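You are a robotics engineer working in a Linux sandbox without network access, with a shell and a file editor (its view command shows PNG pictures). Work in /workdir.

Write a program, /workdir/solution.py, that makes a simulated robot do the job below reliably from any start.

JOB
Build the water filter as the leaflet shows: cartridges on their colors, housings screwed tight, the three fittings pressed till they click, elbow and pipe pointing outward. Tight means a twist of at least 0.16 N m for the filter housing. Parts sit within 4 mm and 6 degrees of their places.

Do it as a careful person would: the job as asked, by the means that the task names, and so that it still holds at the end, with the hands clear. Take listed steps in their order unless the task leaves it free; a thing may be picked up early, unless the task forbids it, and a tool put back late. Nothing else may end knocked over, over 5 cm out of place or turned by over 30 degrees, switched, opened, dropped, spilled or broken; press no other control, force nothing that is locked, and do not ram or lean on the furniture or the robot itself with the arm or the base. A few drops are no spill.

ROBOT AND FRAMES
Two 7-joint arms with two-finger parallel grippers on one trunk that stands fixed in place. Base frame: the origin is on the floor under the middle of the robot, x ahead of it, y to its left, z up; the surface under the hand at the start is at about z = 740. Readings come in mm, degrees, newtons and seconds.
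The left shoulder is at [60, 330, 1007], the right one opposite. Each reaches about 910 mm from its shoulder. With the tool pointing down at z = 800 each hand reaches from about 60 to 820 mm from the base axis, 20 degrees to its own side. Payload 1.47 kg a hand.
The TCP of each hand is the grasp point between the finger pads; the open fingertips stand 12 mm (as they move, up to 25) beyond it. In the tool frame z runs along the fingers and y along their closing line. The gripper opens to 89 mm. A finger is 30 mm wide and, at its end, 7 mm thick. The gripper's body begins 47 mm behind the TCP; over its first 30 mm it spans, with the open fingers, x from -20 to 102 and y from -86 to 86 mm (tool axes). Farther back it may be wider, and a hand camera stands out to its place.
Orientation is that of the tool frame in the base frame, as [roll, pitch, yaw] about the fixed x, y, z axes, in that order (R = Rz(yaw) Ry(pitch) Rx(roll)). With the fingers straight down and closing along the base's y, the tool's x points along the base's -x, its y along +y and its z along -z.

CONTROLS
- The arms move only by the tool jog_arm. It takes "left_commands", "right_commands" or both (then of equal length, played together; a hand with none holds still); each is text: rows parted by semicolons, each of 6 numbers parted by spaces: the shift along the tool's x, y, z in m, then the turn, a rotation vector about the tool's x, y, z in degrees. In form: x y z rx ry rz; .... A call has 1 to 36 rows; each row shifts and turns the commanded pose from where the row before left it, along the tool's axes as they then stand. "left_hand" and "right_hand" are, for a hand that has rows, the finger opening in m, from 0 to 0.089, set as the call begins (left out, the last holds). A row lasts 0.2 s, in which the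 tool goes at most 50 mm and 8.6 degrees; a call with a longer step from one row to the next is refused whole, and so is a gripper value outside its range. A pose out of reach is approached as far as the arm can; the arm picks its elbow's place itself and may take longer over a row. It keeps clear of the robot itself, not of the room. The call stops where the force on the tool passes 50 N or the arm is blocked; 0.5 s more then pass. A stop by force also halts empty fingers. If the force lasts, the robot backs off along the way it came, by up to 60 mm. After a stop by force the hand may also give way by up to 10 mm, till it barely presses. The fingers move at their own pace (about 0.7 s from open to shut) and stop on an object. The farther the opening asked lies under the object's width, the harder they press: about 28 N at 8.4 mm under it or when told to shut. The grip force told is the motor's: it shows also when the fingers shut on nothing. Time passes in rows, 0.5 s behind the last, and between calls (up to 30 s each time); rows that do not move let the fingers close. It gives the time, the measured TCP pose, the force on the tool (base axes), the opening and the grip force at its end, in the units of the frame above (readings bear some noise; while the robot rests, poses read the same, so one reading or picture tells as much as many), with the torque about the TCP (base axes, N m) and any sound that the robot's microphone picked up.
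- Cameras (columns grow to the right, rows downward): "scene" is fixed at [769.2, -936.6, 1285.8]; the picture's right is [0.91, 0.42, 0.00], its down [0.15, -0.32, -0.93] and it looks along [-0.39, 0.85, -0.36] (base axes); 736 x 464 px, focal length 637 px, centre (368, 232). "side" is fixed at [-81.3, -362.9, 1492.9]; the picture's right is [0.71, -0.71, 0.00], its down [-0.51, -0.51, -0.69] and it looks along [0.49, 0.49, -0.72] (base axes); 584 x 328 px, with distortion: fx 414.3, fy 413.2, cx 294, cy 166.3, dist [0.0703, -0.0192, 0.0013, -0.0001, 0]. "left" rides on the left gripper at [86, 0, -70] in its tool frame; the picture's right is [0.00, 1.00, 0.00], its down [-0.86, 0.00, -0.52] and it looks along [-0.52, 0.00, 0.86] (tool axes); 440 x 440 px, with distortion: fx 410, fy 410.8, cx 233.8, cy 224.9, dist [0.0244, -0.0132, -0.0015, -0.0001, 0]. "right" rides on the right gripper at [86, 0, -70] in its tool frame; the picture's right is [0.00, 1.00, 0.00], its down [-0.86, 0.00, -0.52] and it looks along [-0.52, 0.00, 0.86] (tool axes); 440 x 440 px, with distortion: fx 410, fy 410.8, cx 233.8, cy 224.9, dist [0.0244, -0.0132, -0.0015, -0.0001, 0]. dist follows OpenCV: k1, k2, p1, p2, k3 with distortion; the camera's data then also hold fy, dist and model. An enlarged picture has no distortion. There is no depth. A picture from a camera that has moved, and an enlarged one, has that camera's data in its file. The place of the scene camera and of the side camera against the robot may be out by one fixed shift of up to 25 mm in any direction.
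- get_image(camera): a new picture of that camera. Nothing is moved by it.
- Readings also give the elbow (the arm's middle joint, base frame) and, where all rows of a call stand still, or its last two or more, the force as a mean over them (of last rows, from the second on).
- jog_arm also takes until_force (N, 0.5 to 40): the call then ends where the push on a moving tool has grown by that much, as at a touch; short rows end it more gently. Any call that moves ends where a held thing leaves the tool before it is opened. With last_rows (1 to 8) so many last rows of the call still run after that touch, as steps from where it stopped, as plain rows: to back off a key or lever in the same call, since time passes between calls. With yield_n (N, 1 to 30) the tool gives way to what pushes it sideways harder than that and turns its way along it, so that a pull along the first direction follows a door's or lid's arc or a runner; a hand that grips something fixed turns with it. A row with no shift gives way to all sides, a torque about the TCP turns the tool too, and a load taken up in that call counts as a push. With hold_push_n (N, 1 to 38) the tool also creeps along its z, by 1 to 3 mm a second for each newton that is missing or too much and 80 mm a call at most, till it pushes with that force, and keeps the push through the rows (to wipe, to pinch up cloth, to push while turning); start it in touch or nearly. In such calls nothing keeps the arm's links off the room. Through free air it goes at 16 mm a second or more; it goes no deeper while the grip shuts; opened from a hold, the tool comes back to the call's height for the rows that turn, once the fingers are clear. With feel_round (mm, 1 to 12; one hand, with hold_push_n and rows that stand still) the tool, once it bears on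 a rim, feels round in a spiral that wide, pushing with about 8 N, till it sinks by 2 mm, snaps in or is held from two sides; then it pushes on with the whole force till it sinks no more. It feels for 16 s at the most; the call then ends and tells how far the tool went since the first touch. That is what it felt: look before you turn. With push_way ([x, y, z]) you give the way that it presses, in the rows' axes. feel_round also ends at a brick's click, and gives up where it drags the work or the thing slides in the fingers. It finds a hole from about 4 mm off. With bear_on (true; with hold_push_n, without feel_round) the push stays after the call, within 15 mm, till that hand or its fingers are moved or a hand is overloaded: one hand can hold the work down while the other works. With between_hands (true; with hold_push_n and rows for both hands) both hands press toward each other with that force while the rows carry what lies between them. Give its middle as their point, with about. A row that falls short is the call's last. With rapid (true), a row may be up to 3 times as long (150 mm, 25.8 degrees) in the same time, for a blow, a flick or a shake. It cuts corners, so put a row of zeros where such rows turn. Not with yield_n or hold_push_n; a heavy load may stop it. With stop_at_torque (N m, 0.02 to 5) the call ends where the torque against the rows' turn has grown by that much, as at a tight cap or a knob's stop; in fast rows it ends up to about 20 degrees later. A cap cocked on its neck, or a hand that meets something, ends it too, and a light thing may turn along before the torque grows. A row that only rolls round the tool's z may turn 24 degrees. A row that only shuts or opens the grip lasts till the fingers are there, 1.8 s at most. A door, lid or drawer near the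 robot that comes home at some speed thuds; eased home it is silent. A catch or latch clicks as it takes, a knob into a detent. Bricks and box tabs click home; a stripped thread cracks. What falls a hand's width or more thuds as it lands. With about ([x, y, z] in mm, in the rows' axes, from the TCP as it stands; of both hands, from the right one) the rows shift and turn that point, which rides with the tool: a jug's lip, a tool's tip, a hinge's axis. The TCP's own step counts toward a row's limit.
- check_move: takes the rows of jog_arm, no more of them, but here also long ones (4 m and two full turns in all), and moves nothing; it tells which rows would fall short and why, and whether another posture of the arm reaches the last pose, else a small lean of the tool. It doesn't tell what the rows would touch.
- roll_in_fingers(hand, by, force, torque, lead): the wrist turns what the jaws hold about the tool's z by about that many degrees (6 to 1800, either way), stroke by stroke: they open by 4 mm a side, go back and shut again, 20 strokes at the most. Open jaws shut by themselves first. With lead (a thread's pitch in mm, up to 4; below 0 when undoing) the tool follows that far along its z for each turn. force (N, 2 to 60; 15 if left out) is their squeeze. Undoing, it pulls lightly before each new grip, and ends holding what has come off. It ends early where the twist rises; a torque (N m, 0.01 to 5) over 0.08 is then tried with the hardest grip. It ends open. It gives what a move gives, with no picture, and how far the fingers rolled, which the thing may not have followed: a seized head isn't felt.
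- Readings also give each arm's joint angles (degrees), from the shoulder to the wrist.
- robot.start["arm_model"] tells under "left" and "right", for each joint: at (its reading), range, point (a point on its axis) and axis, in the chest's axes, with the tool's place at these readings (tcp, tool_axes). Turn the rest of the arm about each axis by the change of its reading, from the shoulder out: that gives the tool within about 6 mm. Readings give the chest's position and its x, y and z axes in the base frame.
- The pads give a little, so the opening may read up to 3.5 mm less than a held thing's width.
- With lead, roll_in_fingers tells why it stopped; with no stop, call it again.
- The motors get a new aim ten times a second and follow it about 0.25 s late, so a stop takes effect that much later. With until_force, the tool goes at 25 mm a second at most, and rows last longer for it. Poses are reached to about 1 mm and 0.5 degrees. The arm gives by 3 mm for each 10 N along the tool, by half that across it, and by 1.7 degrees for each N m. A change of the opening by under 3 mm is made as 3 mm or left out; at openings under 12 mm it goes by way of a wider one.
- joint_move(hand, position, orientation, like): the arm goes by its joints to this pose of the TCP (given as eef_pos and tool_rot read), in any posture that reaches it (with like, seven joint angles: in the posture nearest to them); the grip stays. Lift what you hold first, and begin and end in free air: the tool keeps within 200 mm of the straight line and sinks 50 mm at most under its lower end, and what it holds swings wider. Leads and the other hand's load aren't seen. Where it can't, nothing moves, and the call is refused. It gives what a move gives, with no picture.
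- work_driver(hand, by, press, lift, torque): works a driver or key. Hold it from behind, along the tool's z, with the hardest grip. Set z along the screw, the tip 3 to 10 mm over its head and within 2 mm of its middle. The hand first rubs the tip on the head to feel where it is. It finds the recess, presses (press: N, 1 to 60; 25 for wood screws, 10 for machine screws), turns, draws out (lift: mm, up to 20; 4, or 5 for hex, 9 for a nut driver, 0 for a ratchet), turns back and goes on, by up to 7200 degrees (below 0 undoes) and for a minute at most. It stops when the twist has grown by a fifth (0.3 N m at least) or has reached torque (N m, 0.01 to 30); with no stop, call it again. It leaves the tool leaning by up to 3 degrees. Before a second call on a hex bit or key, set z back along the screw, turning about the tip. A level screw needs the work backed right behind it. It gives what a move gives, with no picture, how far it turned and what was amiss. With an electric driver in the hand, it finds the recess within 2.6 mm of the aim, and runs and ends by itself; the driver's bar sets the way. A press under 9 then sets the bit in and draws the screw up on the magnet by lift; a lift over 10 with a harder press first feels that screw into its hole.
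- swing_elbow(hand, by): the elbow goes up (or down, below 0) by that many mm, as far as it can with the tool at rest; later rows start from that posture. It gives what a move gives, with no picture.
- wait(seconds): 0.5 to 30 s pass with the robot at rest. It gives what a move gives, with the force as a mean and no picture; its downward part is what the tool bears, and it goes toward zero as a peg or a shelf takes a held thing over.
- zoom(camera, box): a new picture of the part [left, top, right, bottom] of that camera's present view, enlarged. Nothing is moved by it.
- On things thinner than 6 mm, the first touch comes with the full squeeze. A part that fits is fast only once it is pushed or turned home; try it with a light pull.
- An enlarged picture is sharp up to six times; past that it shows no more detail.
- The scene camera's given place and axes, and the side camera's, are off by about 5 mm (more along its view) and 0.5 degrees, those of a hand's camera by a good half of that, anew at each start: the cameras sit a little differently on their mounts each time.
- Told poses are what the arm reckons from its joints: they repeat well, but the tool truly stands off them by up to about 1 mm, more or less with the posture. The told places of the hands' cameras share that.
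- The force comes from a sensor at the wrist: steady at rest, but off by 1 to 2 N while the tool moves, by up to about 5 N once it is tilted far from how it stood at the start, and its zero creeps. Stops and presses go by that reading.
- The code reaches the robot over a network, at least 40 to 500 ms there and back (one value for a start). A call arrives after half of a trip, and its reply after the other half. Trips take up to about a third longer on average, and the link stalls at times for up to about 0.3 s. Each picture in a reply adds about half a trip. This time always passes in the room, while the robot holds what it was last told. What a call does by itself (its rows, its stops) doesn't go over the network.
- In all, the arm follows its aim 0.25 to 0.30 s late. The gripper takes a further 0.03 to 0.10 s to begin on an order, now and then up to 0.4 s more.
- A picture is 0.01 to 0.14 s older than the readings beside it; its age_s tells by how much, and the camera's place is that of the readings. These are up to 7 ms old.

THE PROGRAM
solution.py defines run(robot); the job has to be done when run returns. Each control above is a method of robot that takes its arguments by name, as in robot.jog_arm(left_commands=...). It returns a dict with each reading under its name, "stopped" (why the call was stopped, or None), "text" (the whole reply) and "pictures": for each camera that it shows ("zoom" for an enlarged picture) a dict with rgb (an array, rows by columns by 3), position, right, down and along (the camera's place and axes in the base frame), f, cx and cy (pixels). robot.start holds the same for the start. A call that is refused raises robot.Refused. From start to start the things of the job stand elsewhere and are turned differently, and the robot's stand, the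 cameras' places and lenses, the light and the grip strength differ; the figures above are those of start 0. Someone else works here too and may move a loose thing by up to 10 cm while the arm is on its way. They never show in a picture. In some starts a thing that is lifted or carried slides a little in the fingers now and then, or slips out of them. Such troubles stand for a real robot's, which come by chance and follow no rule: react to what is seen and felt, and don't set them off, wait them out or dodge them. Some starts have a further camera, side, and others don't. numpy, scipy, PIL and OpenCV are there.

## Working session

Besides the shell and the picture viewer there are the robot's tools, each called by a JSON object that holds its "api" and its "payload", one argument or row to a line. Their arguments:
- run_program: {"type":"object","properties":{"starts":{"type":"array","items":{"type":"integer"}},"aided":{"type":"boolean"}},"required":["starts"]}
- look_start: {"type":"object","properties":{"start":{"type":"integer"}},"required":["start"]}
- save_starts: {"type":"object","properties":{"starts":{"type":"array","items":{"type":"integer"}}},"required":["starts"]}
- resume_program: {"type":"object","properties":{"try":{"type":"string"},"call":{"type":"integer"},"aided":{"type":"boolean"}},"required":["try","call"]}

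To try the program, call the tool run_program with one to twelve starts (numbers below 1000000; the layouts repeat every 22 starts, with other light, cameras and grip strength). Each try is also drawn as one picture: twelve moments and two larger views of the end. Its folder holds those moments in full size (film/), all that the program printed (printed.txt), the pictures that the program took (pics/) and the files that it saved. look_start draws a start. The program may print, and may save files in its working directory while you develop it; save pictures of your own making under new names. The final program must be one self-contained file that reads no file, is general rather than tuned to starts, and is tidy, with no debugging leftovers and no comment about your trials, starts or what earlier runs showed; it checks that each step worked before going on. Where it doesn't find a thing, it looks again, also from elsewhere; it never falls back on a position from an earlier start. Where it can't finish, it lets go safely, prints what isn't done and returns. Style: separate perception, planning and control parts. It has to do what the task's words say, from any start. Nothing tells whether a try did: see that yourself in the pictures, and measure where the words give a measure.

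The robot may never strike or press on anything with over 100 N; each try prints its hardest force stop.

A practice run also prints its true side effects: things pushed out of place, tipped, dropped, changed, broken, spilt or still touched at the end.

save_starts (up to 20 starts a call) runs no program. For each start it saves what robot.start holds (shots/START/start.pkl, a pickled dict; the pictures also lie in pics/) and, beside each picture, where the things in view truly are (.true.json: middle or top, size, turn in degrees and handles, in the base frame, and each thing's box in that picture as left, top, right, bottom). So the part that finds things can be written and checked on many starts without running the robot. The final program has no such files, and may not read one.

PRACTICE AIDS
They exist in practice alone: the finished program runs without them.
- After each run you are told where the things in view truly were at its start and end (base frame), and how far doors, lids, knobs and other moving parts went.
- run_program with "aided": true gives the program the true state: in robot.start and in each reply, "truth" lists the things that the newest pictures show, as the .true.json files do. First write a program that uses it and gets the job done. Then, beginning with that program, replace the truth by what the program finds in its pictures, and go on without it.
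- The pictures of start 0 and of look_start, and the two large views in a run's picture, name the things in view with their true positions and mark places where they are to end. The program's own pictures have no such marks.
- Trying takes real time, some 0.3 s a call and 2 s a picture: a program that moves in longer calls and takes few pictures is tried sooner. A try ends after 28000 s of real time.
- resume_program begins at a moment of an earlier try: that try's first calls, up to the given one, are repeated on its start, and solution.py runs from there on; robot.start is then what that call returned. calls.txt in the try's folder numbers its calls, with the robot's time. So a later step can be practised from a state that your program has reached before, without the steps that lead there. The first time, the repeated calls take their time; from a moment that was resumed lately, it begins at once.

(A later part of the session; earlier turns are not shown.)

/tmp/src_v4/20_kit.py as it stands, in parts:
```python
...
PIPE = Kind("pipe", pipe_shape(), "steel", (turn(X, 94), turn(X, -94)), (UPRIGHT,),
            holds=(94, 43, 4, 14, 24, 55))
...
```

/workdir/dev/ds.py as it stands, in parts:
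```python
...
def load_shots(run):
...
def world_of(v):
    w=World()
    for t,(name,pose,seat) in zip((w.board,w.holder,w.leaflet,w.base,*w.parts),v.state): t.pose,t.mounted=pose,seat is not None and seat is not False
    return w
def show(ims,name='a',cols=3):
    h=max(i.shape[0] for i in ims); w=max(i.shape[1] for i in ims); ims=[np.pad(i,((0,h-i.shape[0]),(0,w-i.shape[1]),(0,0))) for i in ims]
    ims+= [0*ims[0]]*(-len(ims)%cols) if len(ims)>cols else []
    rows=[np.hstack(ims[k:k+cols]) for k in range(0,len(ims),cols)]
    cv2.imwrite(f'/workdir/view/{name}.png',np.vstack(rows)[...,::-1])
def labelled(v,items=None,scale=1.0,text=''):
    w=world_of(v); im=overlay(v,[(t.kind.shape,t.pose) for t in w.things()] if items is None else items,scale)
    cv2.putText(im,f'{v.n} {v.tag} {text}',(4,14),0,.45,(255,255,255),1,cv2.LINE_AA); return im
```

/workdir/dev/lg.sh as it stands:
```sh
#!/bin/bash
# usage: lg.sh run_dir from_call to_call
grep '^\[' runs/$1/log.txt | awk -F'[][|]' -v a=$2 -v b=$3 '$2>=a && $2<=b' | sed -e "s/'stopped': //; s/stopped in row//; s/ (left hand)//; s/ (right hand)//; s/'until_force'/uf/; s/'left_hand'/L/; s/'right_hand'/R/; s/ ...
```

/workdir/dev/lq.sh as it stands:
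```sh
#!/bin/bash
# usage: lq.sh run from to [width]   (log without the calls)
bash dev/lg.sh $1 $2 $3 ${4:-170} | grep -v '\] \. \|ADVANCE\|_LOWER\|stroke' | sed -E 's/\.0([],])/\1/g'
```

{"api": "run_program", "payload": {
  "starts": [76,77,78,79,80,81],
  "aided": true
}}

```text
start 76: the program ran to its end; ended at 1386 s after 730 calls; force stops 0; side effects: none; picture: runs/018_start76/film.png
truly, at the start (base frame, mm): water filter base middle [443.0, 64.0, 774.0], turned 82.0 degrees; riser tube middle [588.0, -161.0, 786.0], turned -91.0 degrees; white sediment cartridge middle [613.0, 445.0, 792.0], turned -82.0 degrees; riser tube middle [518.0, -160.0, 786.0], turned -91.0 degrees; black carbon cartridge middle [623.0, 68.0, 792.0], turned -152.0 degrees; riser tube middle [448.0, -159.0, 786.0], turned -91.0 degrees; orange mineral cartridge middle [576.0, 291.0, 792.0], turned -145.0 degrees; filter housing middle [442.0, 259.0, 780.0], turned -90.0 degrees; filter housing middle [589.0, 178.0, 780.0], turned 139.0 degrees; filter housing middle [593.0, -333.0, 780.0], turned -22.0 degrees; inlet elbow middle [356.0, 267.0, 762.0], turned -73.0 degrees; red flow knob middle [508.0, -360.0, 764.0], turned 154.0 degrees; outlet pipe middle [313.0, -150.0, 753.0], turned 85.0 degrees; green kit board middle [480.0, 45.0, 757.0], turned -91.0 degrees; water filter leaflet middle [784.0, -16.0, 873.0], turned -84.0 degrees
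truly, at the end (base frame, mm): water filter base middle [442.0, 64.0, 774.0], turned 82.0 degrees; riser tube middle [428.0, 155.0, 802.0], turned -72.0 degrees; white sediment cartridge middle [406.0, -20.0, 824.0], turned 170.0 degrees; riser tube middle [417.0, 68.0, 802.0], turned -25.0 degrees; black carbon cartridge middle [416.0, 68.0, 824.0], turned -129.0 degrees; riser tube middle [405.0, -19.0, 802.0], turned -67.0 degrees; orange mineral cartridge middle [428.0, 155.0, 824.0], turned -153.0 degrees; filter housing middle [417.0, 68.0, 839.0], turned 95.0 degrees; filter housing middle [405.0, -19.0, 839.0], turned 111.0 degrees; filter housing middle [428.0, 155.0, 839.0], turned 62.0 degrees; inlet elbow middle [472.0, -67.0, 801.0], turned 83.0 degrees; red flow knob middle [489.0, 58.0, 796.0], turned 159.0 degrees; outlet pipe middle [508.0, 197.0, 850.0], turned 83.0 degrees
Setback: the hand met something on its way to the elbow.
Setback: the hand met something on its way to the elbow.
Setback: the pipe lies otherwise than planned for.
Setback: the pipe isn't where it was.
Setback: no hand gets at the pipe.
Setback: the pipe isn't where it was.
Setback: the pipe isn't where it was.
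The water filter is built.
risL0 risL0 risR0 slid7 miss17 slid7 whiL0 blaL0 oraL0 houL60 SCR 1071/0.26 houR60 SCR 1071/0.27 houR52 SCR 1086/0.26 knoR15 PRE snap elb~R38 ref ref ref <<441:the hand met something on its way to the elbow>> REVIEW elb~R45 ref ref <<480:the hand met something on its way to the elbow>> REVIEW elb~R70 ALI PRE snap pip~R45 <<575:the pipe lies otherwise than planned for>> pip~R60 <<579:the pipe isn't where it was>> LOC-pip LOC-pip <<592:no hand gets at the pipe>> pip~R52 <<596:the pipe isn't where it was>> LOC-pip pip~L70 slid54 miss17 slid22 miss9 slid45 <<645:the pipe isn't where it was>> LOC-pip thud pip~L60 miss10 ALI PRE snap | real 1902 cpu 126

start 77: the program ran to its end; ended at 1128 s after 543 calls; force stops 0; side effects: none; picture: runs/018_start77/film.png
truly, at the start (base frame, mm): water filter base middle [500.0, -22.0, 774.0], turned -91.0 degrees; riser tube middle [636.0, -230.0, 786.0], turned -91.0 degrees; white sediment cartridge middle [625.0, 378.0, 792.0], turned -82.0 degrees; riser tube middle [566.0, -229.0, 786.0], turned -91.0 degrees; black carbon cartridge middle [374.0, 20.0, 792.0], turned -93.0 degrees; riser tube middle [496.0, -227.0, 786.0], turned -91.0 degrees; orange mineral cartridge middle [619.0, 97.0, 792.0], turned -138.0 degrees; filter housing middle [663.0, 185.0, 780.0], turned -135.0 degrees; filter housing middle [467.0, 251.0, 780.0], turned -138.0 degrees; filter housing middle [621.0, -88.0, 780.0], turned -34.0 degrees; inlet elbow middle [402.0, 333.0, 762.0], turned 70.0 degrees; red flow knob middle [662.0, -187.0, 764.0], turned -120.0 degrees; outlet pipe middle [646.0, -366.0, 761.0], turned -158.0 degrees; green kit board middle [530.0, -23.0, 757.0], turned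 -91.0 degrees
truly, at the end (base frame, mm): water filter base middle [500.0, -22.0, 774.0], turned -91.0 degrees; riser tube middle [524.0, -111.0, 802.0], turned -64.0 degrees; white sediment cartridge middle [527.0, 66.0, 824.0], turned -137.0 degrees; riser tube middle [526.0, -23.0, 802.0], turned -55.0 degrees; black carbon cartridge middle [525.0, -22.0, 824.0], turned -114.0 degrees; riser tube middle [528.0, 65.0, 802.0], turned -17.0 degrees; orange mineral cartridge middle [525.0, -111.0, 824.0], turned -151.0 degrees; filter housing middle [526.0, -23.0, 839.0], turned 110.0 degrees; filter housing middle [524.0, -111.0, 839.0], turned 109.0 degrees; filter housing middle [527.0, 65.0, 839.0], turned 101.0 degrees; inlet elbow middle [455.0, 105.0, 801.0], turned -91.0 degrees; red flow knob middle [453.0, -21.0, 796.0], turned -38.0 degrees; outlet pipe middle [450.0, -162.0, 850.0], turned -92.0 degrees
The water filter is built.
risL0 risR0 risR0 whiL0 blaL0 oraL0 houL90 ref SCR 1069/0.27 houL52 SCR 1071/0.26 houL60 SCR 1072/0.27 knoR15 PRE snap elb~L70 ALI PRE snap pip~R60 ALI PRE snap | real 1659 cpu 80

start 78: the program ran to its end; ended at 1276 s after 588 calls; force stops 0; side effects: none; picture: runs/018_start78/film.png
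truly, at the start (base frame, mm): water filter base middle [434.0, 11.0, 774.0], turned -88.0 degrees; riser tube middle [544.0, -229.0, 786.0], turned -90.0 degrees; white sediment cartridge middle [415.0, 287.0, 792.0], turned -33.0 degrees; riser tube middle [474.0, -229.0, 786.0], turned -90.0 degrees; black carbon cartridge middle [563.0, 36.0, 792.0], turned 148.0 degrees; riser tube middle [404.0, -230.0, 786.0], turned -90.0 degrees; orange mineral cartridge middle [302.0, -13.0, 792.0], turned -35.0 degrees; filter housing middle [312.0, 335.0, 780.0], turned 43.0 degrees; filter housing middle [299.0, 88.0, 780.0], turned -45.0 degrees; filter housing middle [319.0, -211.0, 780.0], turned 136.0 degrees; inlet elbow middle [574.0, 138.0, 762.0], turned -132.0 degrees; red flow knob middle [301.0, -82.0, 764.0], turned -172.0 degrees; outlet pipe middle [499.0, -362.0, 761.0], turned -90.0 degrees; green kit board middle [433.0, -25.0, 757.0], turned -90.0 degrees; water filter leaflet middle [757.0, -168.0, 873.0], turned -93.0 degrees
truly, at the end (base frame, mm): water filter base middle [433.0, 11.0, 774.0], turned -88.0 degrees; riser tube middle [462.0, -75.0, 802.0], turned -41.0 degrees; white sediment cartridge middle [457.0, 101.0, 824.0], turned -11.0 degrees; riser tube middle [457.0, 101.0, 802.0], turned 16.0 degrees; black carbon cartridge middle [459.0, 13.0, 824.0], turned 165.0 degrees; riser tube middle [459.0, 13.0, 802.0], turned -37.0 degrees; orange mineral cartridge middle [462.0, -75.0, 824.0], turned -39.0 degrees; filter housing middle [462.0, -76.0, 839.0], turned 135.0 degrees; filter housing middle [456.0, 100.0, 839.0], turned -62.0 degrees; filter housing middle [459.0, 12.0, 839.0], turned 101.0 degrees; inlet elbow middle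 [382.0, 136.0, 801.0], turned -88.0 degrees; red flow knob middle [386.0, 10.0, 796.0], turned 178.0 degrees; outlet pipe middle [391.0, -130.0, 850.0], turned -87.0 degrees
The water filter is built.
risL0 risL0 risR0 whiR0 blaR0 oraR0 houL52 SCR 1069/0.25 houL70 SCR 1070/0.24 houL52 SCR 1067/0.25 knoL15 PRE snap elb>LL90 elb~L38 miss7 ALI ALI PRE snap pip~R45 ALI PRE snap | real 1833 cpu 85

start 79: the program ran to its end; ended at 1355 s after 691 calls; force stops 0; side effects: none; picture: runs/018_start79/film.png
truly, at the start (base frame, mm): water filter base middle [582.0, -64.0, 774.0], turned 164.0 degrees; riser tube middle [686.0, -200.0, 786.0], turned -91.0 degrees; white sediment cartridge middle [806.0, 325.0, 759.0], turned -90.0 degrees; riser tube middle [616.0, -199.0, 786.0], turned -91.0 degrees; black carbon cartridge middle [429.0, 102.0, 792.0], turned 52.0 degrees; riser tube middle [546.0, -198.0, 786.0], turned -91.0 degrees; orange mineral cartridge middle [517.0, 100.0, 792.0], turned 13.0 degrees; filter housing middle [567.0, 394.0, 780.0], turned 89.0 degrees; filter housing middle [449.0, 339.0, 780.0], turned -143.0 degrees; filter housing middle [555.0, -358.0, 780.0], turned 29.0 degrees; inlet elbow middle [611.0, 193.0, 762.0], turned 63.0 degrees; red flow knob middle [470.0, -334.0, 764.0], turned 117.0 degrees; outlet pipe middle [485.0, -261.0, 761.0], turned -126.0 degrees; green kit board middle [578.0, 7.0, 757.0], turned -91.0 degrees
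truly, at the end (base frame, mm): water filter base middle [582.0, -64.0, 774.0], turned 164.0 degrees; riser tube middle [660.0, -113.0, 802.0], turned -98.0 degrees; white sediment cartridge middle [659.0, -113.0, 824.0], turned -22.0 degrees; riser tube middle [491.0, -65.0, 802.0], turned -70.0 degrees; black carbon cartridge middle [574.0, -89.0, 824.0], turned 88.0 degrees; riser tube middle [575.0, -89.0, 802.0], turned -79.0 degrees; orange mineral cartridge middle [490.0, -65.0, 824.0], turned 1.0 degrees; filter housing middle [490.0, -65.0, 839.0], turned 152.0 degrees; filter housing middle [575.0, -89.0, 839.0], turned 67.0 degrees; filter housing middle [660.0, -113.0, 839.0], turned 165.0 degrees; inlet elbow middle [717.0, -53.0, 801.0], turned 164.0 degrees; red flow knob middle [595.0, -19.0, 796.0], turned -163.0 degrees; outlet pipe middle [460.0, 19.0, 850.0], turned 164.0 degrees
Setback: the white cartridge slipped out of the fingers.
Setback: the housing slipped out of the fingers.
The water filter is built.
risR0 risR0 risR0 whiL52 ref <<114:the white cartridge slipped out of the fingers>> LOC-whi whiL52 miss0 blaL0 oraL0 miss-0 houR52 <<219:the housing slipped out of the fingers>> LOC-hou houR60 miss8 SCR 1091/0.27 houL45 SCR 1073/0.28 houL60 slid3 SCR 1071/0.24 knoR15 miss10 PRE snap elb~L70 miss10 ALI ALI ALI ALI ALI PRE snap pip~R70 ref ALI PRE snap | real 1940 cpu 109

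start 80: the program ran to its end; ended at 1029 s after 583 calls; force stops 0; side effects: none; picture: runs/018_start80/film.png
truly, at the start (base frame, mm): water filter base middle [498.0, 75.0, 774.0], turned 112.0 degrees; riser tube middle [578.0, -155.0, 786.0], turned -90.0 degrees; white sediment cartridge middle [685.0, 383.0, 759.0], turned 88.0 degrees; riser tube middle [508.0, -155.0, 786.0], turned -90.0 degrees; black carbon cartridge middle [374.0, 433.0, 792.0], turned -179.0 degrees; riser tube middle [438.0, -155.0, 786.0], turned -90.0 degrees; orange mineral cartridge middle [379.0, 285.0, 792.0], turned 76.0 degrees; filter housing middle [491.0, 298.0, 780.0], turned 76.0 degrees; filter housing middle [498.0, 460.0, 780.0], turned 139.0 degrees; filter housing middle [345.0, -294.0, 780.0], turned -164.0 degrees; inlet elbow middle [315.0, 85.0, 762.0], turned -105.0 degrees; red flow knob middle [333.0, -96.0, 764.0], turned -61.0 degrees; outlet pipe middle [455.0, -251.0, 761.0], turned -18.0 degrees; green kit board middle [468.0, 50.0, 757.0], turned -90.0 degrees
truly, at the end (base frame, mm): water filter base middle [497.0, 75.0, 774.0], turned 113.0 degrees; riser tube middle [439.0, 146.0, 802.0], turned 21.0 degrees; white sediment cartridge middle [508.0, -17.0, 824.0], turned -125.0 degrees; riser tube middle [508.0, -17.0, 802.0], turned -55.0 degrees; black carbon cartridge middle [474.0, 65.0, 824.0], turned -180.0 degrees; riser tube middle [473.0, 65.0, 802.0], turned -49.0 degrees; orange mineral cartridge middle [440.0, 147.0, 824.0], turned 52.0 degrees; filter housing middle [507.0, -17.0, 839.0], turned 122.0 degrees; filter housing middle [439.0, 146.0, 839.0], turned -44.0 degrees; filter housing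 middle [473.0, 65.0, 839.0], turned 107.0 degrees; inlet elbow middle [589.0, -24.0, 801.0], turned 112.0 degrees; red flow knob middle [540.0, 93.0, 796.0], turned -32.0 degrees; outlet pipe middle [486.0, 222.0, 850.0], turned 112.0 degrees
The water filter is built.
risL0 risL0 risL0 whiL52 blaL0 oraL0 houL60 SCR 1070/0.24 houL52 SCR 1073/0.28 houL70 SCR 1072/0.24 knoL15 miss10 PRE snap elb~R45 ALI PRE snap pip>LR70 pip~L60 miss9 ALI PRE snap | real 1543 cpu 99

start 81: the program ran to its end; ended at 1260 s after 703 calls; force stops 0; side effects: none; picture: runs/018_start81/film.png
truly, at the start (base frame, mm): water filter base middle [604.0, 47.0, 774.0], turned 172.0 degrees; riser tube middle [695.0, -200.0, 786.0], turned -90.0 degrees; white sediment cartridge middle [647.0, -101.0, 792.0], turned -116.0 degrees; riser tube middle [625.0, -200.0, 786.0], turned -90.0 degrees; black carbon cartridge middle [710.0, 397.0, 792.0], turned 70.0 degrees; riser tube middle [555.0, -200.0, 786.0], turned -90.0 degrees; orange mineral cartridge middle [741.0, 262.0, 792.0], turned -106.0 degrees; filter housing middle [676.0, 187.0, 780.0], turned 89.0 degrees; filter housing middle [582.0, 314.0, 780.0], turned -63.0 degrees; filter housing middle [543.0, -364.0, 780.0], turned 84.0 degrees; inlet elbow middle [422.0, 244.0, 757.0], turned -56.0 degrees; red flow knob middle [404.0, -31.0, 752.0], turned 51.0 degrees; outlet pipe middle [410.0, -298.0, 757.0], turned -64.0 degrees; green kit board middle [585.0, 5.0, 757.0], turned -90.0 degrees
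truly, at the end (base frame, mm): water filter base middle [604.0, 47.0, 774.0], turned 172.0 degrees; riser tube middle [687.0, 9.0, 802.0], turned -68.0 degrees; white sediment cartridge middle [686.0, 8.0, 824.0], turned -100.0 degrees; riser tube middle [600.0, 21.0, 802.0], turned -88.0 degrees; black carbon cartridge middle [601.0, 22.0, 824.0], turned 3.0 degrees; riser tube middle [513.0, 34.0, 802.0], turned -91.0 degrees; orange mineral cartridge middle [512.0, 34.0, 824.0], turned -163.0 degrees; filter housing middle [687.0, 8.0, 839.0], turned -151.0 degrees; filter housing middle [600.0, 21.0, 839.0], turned -2.0 degrees; filter housing middle [513.0, 34.0, 839.0], turned 73.0 degrees; inlet elbow middle [736.0, 75.0, 801.0], turned 172.0 degrees; red flow knob middle [610.0, 93.0, 796.0], turned -65.0 degrees; outlet pipe middle [472.0, 114.0, 850.0], turned 171.0 degrees
Setback: the fingers didn't close on the housing as planned.
Setback: the housing slipped out of the fingers.
Setback: the fingers didn't close on the knob as planned.
Setback: the pipe lies otherwise than planned for.
The water filter is built.
risR15 risR0 risR0 whiR15 slid10 blaL0 miss0 oraL0 houL90 <<188:the fingers didn't close on the housing as planned>> LOC-hou houL60 <<206:the housing slipped out of the fingers>> LOC-hou hou>LL90 houL90 SCR 1072/0.24 houL60 SCR 1073/0.27 houR52 miss6 SCR 1071/0.25 kno>LL90 <<461:the fingers didn't close on the knob as planned>> LOC-kno knoL15 miss10 PRE snap elb~L52 ALI ALI ALI PRE snap SHOVE <<607:the pipe lies otherwise than planned for>> SHOVE LOC-pip pip~R70 ref ref ref ref miss10 ALI PRE snap | real 1766 cpu 100
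```

```bash
cd /workdir; bash dev/lg.sh 018_start76 428 486 210 | grep -v ADVANCE | head -70
```

```text
[428|881] mounted knob 0.63 [490. 57.5 796.3] d[0.9 -0.2 -0.4] r[0. -0.1 5.9] head12.3 true[489.0, 57.0, 796.0] tilt0 yaw159.0
[428|881] CARRY elbow ~ cost 3.5
[428|881] APPROACH right tilt38 w47 h35 play7.0 c2.0 at[340.2 262.9 780.3] z[0.76, 0.22, -0.62] q[84 43 -13 100 -79 36 127]
[430|888] REFUSED joint_move was refused: it found no way there; nothing moved
[430|888] REFUSED joint_move was refused: it found no way there; nothing moved
[431|890] . jog_ {} [296.4 252.5 982.6] F [-0.5 -0.2 1. ] M [0.04, 0.11, -0.01] o 0.0 {}
[431|890] REFUSED joint_move was refused: it found no way there; nothing moved
[432|891] . jog_ {} [296.2 252.6 983. ] F [-0.5 -0.3 0.9] M [0.05, 0.1, 0.0] o 0.0 {}
[433|892] . jog_ {R: 0.061} [296.3 252.6 983. ] F [-0.5 -0.2 0.9] M [0.04, 0.1, 0.01] o 61.2 {}
[435|893] track elbow 0.64 [356.5 267.1 761.4] d[-1.1 -0.7 -0. ] r[0. -0. -0.2] true[356.0, 267.0, 762.0] tilt90 yaw-73.0
[436|895] . jog_ {} [296.2 252.6 983. ] F [-0.5 -0.3 0.9] M [0.05, 0.09, 0.01] o 61.2 {}
[438|897] . jog_ {uf: 5} [296.2 252.6 983. ] F [-0.4 -0.2 0.8] M [0.04, 0.1, 0.0] o 61.2 {}
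[439|898] . jog_ {uf: 5} [296.3 252.6 983. ] F [-0.5 -0.2 1. ] M [0.04, 0.1, 0.0] o 61.2 {}
[440|899] . jog_ {R: 0.061} [296.3 252.6 983. ] F [-0.5 -0.3 1. ] M [0.05, 0.1, 0.01] o 61.2 {}
[441|901] . jog_ {} [281.5 248. 995.5] F [-0.5 -0.1 0.7] M [0.03, 0.07, -0.02] o 61.2 {}
[441|901] SETBACK the hand met something on its way to the elbow
[441|901] REVIEW 
[443|904] . jog_ {R: 0.089} [302.5 -30.2 1125.7] F [-0.4 0. 0.5] M [0.04, 0.01, 0.0] o 88.9 {}
[457|922] . jog_ {L: 0.089} [302.5 429.3 1125.3] F [-0.8 0.5 -0.2] M [-0.06, -0.12, -0.03] o 88.5 {}
[468|934] track base 0.71 [443.9 64.8 774.5] d[1.4 1.1 0. ] r[-0. -0. -0.2] true[443.0, 64.0, 774.0] tilt0 yaw82.0
[468|934] track elbow 0.78 [357.3 267.9 761.4] d[0.8 0.8 -0. ] r[0. -0. 1.2] true[356.0, 267.0, 762.0] tilt90 yaw-73.0
[468|934] track pipe 0.47 [310.7 -151.4 763. ] d[-1.6 -2.1 5.1] r[15.2 -0.7 1.7] true[312.0, -150.0, 753.0] tilt78 yaw85.0
[468|934] CARRY elbow ~ cost 4.7
[468|934] APPROACH right tilt45 w47 h35 play7.0 c2.7 at[339.5 262.4 781.1] z[0.68, 0.2, -0.71] q[84 42 -15 100 -66 30 -65]
[470|942] . jog_ {R: 0.061} [290.8 -439.8 1122.4] F [-0.5 0.3 0.2] M [0.0, -0.07, 0.01] o 60.8 {}
[471|945] REFUSED joint_move was refused: it found no way there; nothing moved
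[472|947] REFUSED joint_move was refused: it found no way there; nothing moved
[473|949] . jog_ {} [307.6 223.5 896.4] F [-0.4 -0.1 0.6] M [0.05, 0.05, 0.0] o 60.8 {}
[475|950] track elbow 0.67 [355.9 266.1 761.4] d[-0.6 -1. 0. ] r[0. 0. -1.] true[356.0, 267.0, 762.0] tilt90 yaw-73.0
[476|951] . jog_ {} [307.5 223.5 896.8] F [-0.3 -0.1 0.7] M [0.05, 0.06, 0.0] o 60.8 {}
[478|954] . jog_ {uf: 5} [307.5 223.5 895.7] F [-0.5 -0.3 0.8] M [0.06, 0.06, 0.01] o 60.8 {}
[479|954] . jog_ {R: 0.061} [307.4 223.6 895.8] F [-0.5 -0.2 0.8] M [0.06, 0.06, 0.01] o 60.8 {}
[480|955] . jog_ {} [307.4 223.6 895.7] F [-0.5 -0.3 0.8] M [0.06, 0.06, 0.01] o 60.8 {}
[480|955] SETBACK the hand met something on its way to the elbow
[480|955] REVIEW 
[482|960] . jog_ {R: 0.089} [302.4 -29.5 1125.7] F [-0.4 0. 0.6] M [0.05, 0.01, -0.01] o 88.9 {}
```

```bash
cd /workdir; bash dev/lq.sh 018_start76 566 700 230
```

```text
[570|1098] mounted elbow 0.62 [472.4 -68. 801.3] d[0.2 0. -0.3] r[-0.2 0.2 -0.1] head-97.8 true[472, -68, 801] tilt0 yaw82.0
[570|1098] CARRY pipe ~ cost 4.6
[570|1098] APPROACH right tilt45 w22 h43 play7.0 c1.8 at[287.4 -172.2 771.1] z[-0.61, 0.02, -0.8] q[24 13 -1 139 17 63 13]
[575|1106] track pipe 0.39 [322.4 -151.6 764.3] d[10.1 -2.3 6.4] r[-0.1 -3.1 -1. ] true[312, -150, 753] tilt78 yaw85.0
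[575|1106] SETBACK the pipe lies otherwise than planned for
[575|1106] CARRY pipe ~ cost 3.1
[575|1106] APPROACH right tilt60 w10 h81 play7.0 c1.9 at[334.2 -176.2 782.2] z[-0.33, 0.02, -0.94] q[25 4 -1 145 12 48 18]
[579|1114] track pipe 0.36 [323. -151.3 765.8] d[0.6 0.3 1.5] r[-2.9 -0.7 -0.7] true[312, -150, 753] tilt78 yaw85.0
[579|1114] SETBACK the pipe isn't where it was
[579|1114] LOCATE pipe
[586|1122] mounted pipe 0.00 [509.6 195. 850. ] d[0. 0. 0.] r[0. 0. 0.] head81.7 true[312, -150, 753] tilt78 yaw85.0
[586|1122] detect pipe 0.45 (array([313.2, -149.7, 744.5]), [0.05, 0.99, 0.16]) 8s
[586|1122] LOCATE pipe
[592|1138] mounted pipe 0.00 [509.6 195. 850. ] d[0. 0. 0.] r[0. 0. 0.] head81.7 true[312, -150, 753] tilt78 yaw85.0
[592|1138] detect pipe 0.48 (array([311.8, -150.6, 757.3]), [0.22, 0.97, -0]) 9s
[592|1138] SETBACK no hand gets at the pipe
[592|1138] CARRY pipe ~ cost 4.1
[592|1138] APPROACH right tilt52 w22 h42 play7.0 c1.8 at[287.1 -172.2 771. ] z[-0.61, 0.05, -0.79] q[24 14 -1 139 19 64 13]
[596|1154] track pipe 0.30 [321.5 -151.9 761. ] d[9.6 -1.3 3.7] r[-1.2 -5. 1. ] true[312, -150, 753] tilt78 yaw85.0
[596|1154] SETBACK the pipe isn't where it was
[596|1154] LOCATE pipe
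[603|1162] mounted pipe 0.00 [509.6 195. 850. ] d[0. 0. 0.] r[0. 0. 0.] head81.7 true[312, -150, 753] tilt78 yaw85.0
[603|1162] detect pipe 0.43 (array([312.8, -150.9, 760.9]), [-0, 1, -0.07]) 9s
[603|1162] CARRY pipe ~ cost 4.5
[603|1162] APPROACH left tilt70 w22 h38 play7.0 c1.6 at[285.1 -173.9 772.8] z[-0.41, 0.02, -0.91] q[57 40 2 93 21 63 44]
[609|1185] track pipe 0.36 [311.6 -150.4 760.9] d[-1.2 0.5 0. ] r[0. 0. -0.2] true[312, -150, 753] tilt78 yaw85.0
[614|1194] PLACE left tilt70 w22 h38 play7.0 c0.9 at[512.7 179.1 822.6] z[-0.58, -0.74, -0.34] q[-4 50 0 86 45 102 -148]
[621|1208] held pipe 0.44 [534.9 169.7 888.4] in tool d[-9.3 1.4 -15.8] r[2.4 30.2 -0.5] true[520, 148, 893] tilt16 yaw-45.0
[621|1208] track base 0.49 [442.7 64.2 774.5] d[-0.4 0.2 0. ] r[-0. 0. -0.1] true[443, 64, 774] tilt0 yaw82.0
[625|1217] lowered False missing 17.0
[628|1219] held pipe 0.55 [522.1 151.7 890.6] in tool d[4.6 -1.2 4.6] r[-0. -13. 0.4] true[512, 137, 882] tilt14 yaw-46.0
[628|1219] track base 0.46 [442.3 64.1 774.5] d[-0.5 -0.1 -0. ] r[-0. 0. -0.3] true[443, 64, 774] tilt0 yaw82.0
[634|1239] lowered False missing 8.5
[637|1242] held pipe 0.48 [516.5 145.5 887.6] in tool d[5.8 0.3 13.5] r[-0.2 -26.8 0.2] true[509, 135, 886] tilt14 yaw-47.0
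[637|1242] track base 0.70 [441.6 64.2 774.5] d[-0.7 0.1 0. ] r[-0. -0. 0.2] true[442, 64, 774] tilt0 yaw82.0
[641|1255] lowered True missing -3.3
[645|1259] mounted pipe 0.25 [524.3 156.5 850. ] d[-0.1 0. 0.1] r[0.1 0.4 0.1] head-37.3 true[564, 209, 822] tilt84 yaw54.0
[645|1259] SETBACK the pipe isn't where it was
[645|1259] LOCATE pipe
[652|1267] mounted pipe 0.17 [524.4 157. 849.9] d[-0. 0.5 -0. ] r[-0.2 0.5 -2. ] head-39.5 true[586, 102, 761] tilt94 yaw24.0
[652|1267] detect pipe 0.59 (array([586. , 100.3, 761. ]), [-0, 1, -0.07]) 2s
[652|1267] CARRY pipe ~ cost 3.8
[652|1267] APPROACH left tilt60 w10 h69 play7.0 c1.9 at[566. 85.5 783. ] z[-0.22, 0.52, -0.83] q[34 55 -1 65 -17 89 -29]
[656|1277] track pipe 0.63 [584.8 102. 761. ] d[-1.1 1.8 -0. ] r[0. -0. 0.8] true[586, 102, 761] tilt94 yaw24.0
[661|1286] PLACE left tilt60 w10 h69 play7.0 c0.0 at[508.4 193.3 854.3] z[-0.13, -0.86, -0.5] q[-5 23 -2 119 60 76 -143]
[668|1297] held pipe 0.72 [528.6 168.4 890.8] in tool d[-0.2 0.2 -0.5] r[0.7 0.1 -0.2] true[530, 168, 891] tilt1 yaw-8.0
[668|1297] track base 0.68 [442.4 64.1 774.5] d[0.7 -0.1 0. ] r[-0. 0. 0.2] true[442, 64, 774] tilt0 yaw82.0
[672|1305] lowered False missing 10.4
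[675|1308] held pipe 0.72 [529.2 167.8 891.3] in tool d[-0.2 -0.1 -0.2] r[0.5 -0.3 -0.3] true[530, 167, 892] tilt0 yaw-9.0
[675|1308] track base 0.69 [442.5 64.2 774.5] d[0.2 0.1 0. ] r[-0. 0. 0.1] true[442, 64, 774] tilt0 yaw82.0
[681|1321] lowered True missing 0.1
[685|1325] mounted pipe 0.59 [528.5 168.4 850.1] d[-1. 0.1 0.2] r[0.1 -0. -0.3] head-8.1 true[530, 168, 851] tilt0 yaw-8.0
[685|1325] ALIGN pipe
[685|1325] APPROACH left tilt0 w10 h119 play7.0 c0.0 at[504.5 171.4 904. ] z[0, 0, -1] q[20 5 0 122 0 53 12]
[690|1333] mounted pipe 0.61 [528.6 168.9 850.1] d[0.1 0.5 -0. ] r[-0.3 0.1 -0.9] head-9.1 true[530, 168, 851] tilt0 yaw-8.0
[699|1348] mounted pipe 0.63 [507.7 196.2 850.1] d[0.1 -0.1 0. ] r[0. 0.2 0.1] head82.0 true[508, 197, 851] tilt0 yaw82.0
[699|1348] PRESS pipe
[699|1348] APPROACH left tilt40 w10 h69 play5.0 c0.0 at[507.4 168.5 854.5] z[-0.39, 0.51, -0.77] q[28 38 0 84 -16 95 -21]
```

```bash
cd /workdir; cat > /tmp/v1.py <<'E'
exec(open('/workdir/dev/ds.py').read())
vs=load_shots('018_start76')
sel=[v for v in vs if 574<=v.n<=622]
print([(v.n,v.tag,v.hand) for v in sel])
ims=[]
for v in sel:
    w=world_of(v); p=w.parts[-1]
    ims.append(labelled(v,[(PIPE.shape,p.pose)] if p.pose is not None else [],1.0))
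show(ims,cols=4)
for v in sel[:1]: print([t for t in v.truth if 'pipe' in t['name']])
E
python3 /tmp/v1.py; sed -n 70,170p src/30_robot_model.py; sed -n 428,436p runs/018_start76/calls.txt | cut -c1-400
```

```text
[(575, 'approach', 'right'), (579, 'approach', 'right'), (583, 'locate', 'right'), (586, 'locate', 'right'), (589, 'locate', 'right'), (592, 'locate', 'right'), (596, 'approach', 'right'), (600, 'locate', 'right'), (603, 'locate', 'right'), (609, 'approach', 'left'), (621, 'place', 'left')]
[{'name': 'outlet pipe', 'centre': [312.0, -150.0, 753.0], 'size': [73.0, 22.0, 131.0], 'yaw': 85.0, 'tilt': 78, 'foot_top_z': [725.0, 782.0]}]

PALM_SOLIDS = [Box((-27, -52, -80), (27, 52, -43)), Box((-37, -50, -150), (37, 50, -80)),
               Box((-57, -19, -126), (-34, 19, -79)),
               Box((-14, -14, -27), (14, 14, 1), CAMERA_IN_TOOL),
               Cylinder((30, 0, -125), (85, 0, -85), 7), Cylinder((0, 0, -150), (0, 0, -180), 52)]


@lru_cache(maxsize=None)
def hand_points(opening):
    """Points on the fingertips, and on the rest of the hand, in the tool frame."""
    links = finger_solids(opening)
    body = [*links[4:], *PALM_SOLIDS]
    points = np.vstack([solid.surface(20) for solid in body])
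    outside = np.all([solid.distance(points) > -0.5 for solid in body], axis=0)
    return (np.vstack([s.surface(8) for s in links[:2]] + [s.surface(16) for s in links[2:4]]),
            points[outside])


class Chain:
    """The kinematics of one arm; joint angles are in radians, in stacks of seven."""

    LINK_RADIUS = 62.0

    def __init__(self, model, chest):
        self.zero = np.radians(model["at"])
        self.low, self.high = np.radians(model["range"]).T
        self.axes = unit(np.array(model["axis"]) @ chest[:3, :3].T)
        self.points = apply(chest, model["point"])
        tool = Rotation.from_matrix(np.array(model["tool_axes"]).T).as_matrix()
        self.tool = chest @ make_pose(tool, model["tcp"])
        self.shoulder = self.points[0]
        self._skew = np.array([np.cross(np.eye(3), axis) for axis in self.axes])

    def forward(self, joints):
        """The tool's poses, and each joint's place and axis."""
        change = np.atleast_2d(joints) - self.zero
        count = len(change)
        rotation, position = np.tile(np.eye(3), (count, 1, 1)), np.zeros((count, 3))
        points, axes = np.empty((count, 7, 3)), np.empty((count, 7, 3))
        for k, skew in enumerate(self._skew):
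            points[:, k] = rotation @ self.points[k] + position
            axes[:, k] = rotation @ self.axes[k]
            angle = change[:, k, None, None]
            step = np.eye(3) + np.sin(angle) * skew + (1 - np.cos(angle)) * (skew @ skew)
            rotation = rotation @ step
            position = points[:, k] - rotation @ self.points[k]
        frames = np.tile(np.eye(4), (count, 1, 1))
        frames[:, :3, :3], frames[:, :3, 3] = rotation, position
        return frames @ self.tool, points, axes

    def postures(self, targets, swivel=0.0):
        """Elbow-up joint angles that reach the targets, and whether they do."""
        wrists = targets[:, :3, 3] - 250 * targets[:, :3, 2] - self.shoulder
        joints = np.tile(np.radians([0, -10, swivel, 110, 0, 80, 0]), (len(targets), 1))
        joints[:, 0] = np.arctan2(wrists[:, 1], wrists[:, 0]) * self.axes[0, 2] - joints[:, 2]
        tools, _, axes = self.forward(joints)
        wanted = targets[:, :3, 1] - axes[:, 6] * (targets[:, :3, 1] * axes[:, 6]).sum(1)[:, None]
        joints[:, 6] = np.arctan2((np.cross(tools[:, :3, 1], wanted) * axes[:, 6]).sum(1),
                                  (tools[:, :3, 1] * wanted).sum(1))
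        joints, _ = self.follow(joints, targets, rounds=8, free_roll=True)
        joints[:, 6] = np.radians(wrap(np.degrees(joints[:, 6])))
        return self.follow(joints, targets)

    def follow(self, joints, targets, rounds=6, free_roll=False):
        """Joint angles near the given ones that reach the targets, and whether they do."""
        joints = np.array(np.atleast_2d(joints), float)
        slack = np.r_[np.zeros(6), 9.0 * free_roll]
        for round_ in range(rounds + 1):
            tools, points, axes = self.forward(joints)
            error = np.c_[(targets[:, :3, 3] - tools[:, :3, 3]) / 300, rotation_vector(
                targets[:, :3, :3] @ tools[:, :3, :3].transpose(0, 2, 1))]
            size = np.linalg.norm(error, axis=1)
            if round_ == rounds or size.max() < 1e-3:
                return joints, size < 4e-3
            rows = np.concatenate([np.cross(axes, tools[:, None, :3, 3] - points) / 300, axes], 2)
            damped = rows.transpose(0, 2, 1) @ rows + 3e-4 * np.eye(6)
            step = (rows @ np.linalg.solve(damped, error[:, :, None]))[:, :, 0]
            step /= np.maximum(1, np.abs(step).max(1, keepdims=True) / 0.5)
            joints = np.clip(joints + step, self.low - slack, self.high + slack)

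    def spare(self, joints):
        """How many degrees the joint nearest to its limit has left."""
        return np.degrees(np.minimum(joints - self.low, self.high - joints).min(-1))

    def link_points(self, joints):
        """Middles of spheres of LINK_RADIUS that cover the arm from the shoulder to the hand."""
        tools, points, _ = self.forward(joints)
        flange = tools[:, :3, 3] - 200 * tools[:, :3, 2]
        knots = [points[:, 1], points[:, 3], points[:, 5], points[:, 6], flange]
        return np.stack([a + t * (b - a) for a, b, count in zip(knots, knots[1:], (4, 6, 2, 1))
                         for t in np.arange(1, count + 1) / count], 1)

    def solids(self, joints):
        """Solids that cover the arm and its hand."""
        tool = self.forward(joints)[0][0]
        knots = [self.shoulder, *self.link_points(joints)[0]]
        return ([Cylinder(a, b, self.LINK_RADIUS + 10) for a, b in itertools.pairwise(knots)]
                + [Box((-60, -90, -200), (115, 90, 25), tool)])
428 881.4 s get_image
429 885.7 s joint_move
430 887.9 s joint_move
431 889.5 s jog_arm
432 890.7 s jog_arm
433 892.0 s jog_arm
434 893.3 s wait
435 893.5 s get_image
436 894.6 s jog_arm
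```

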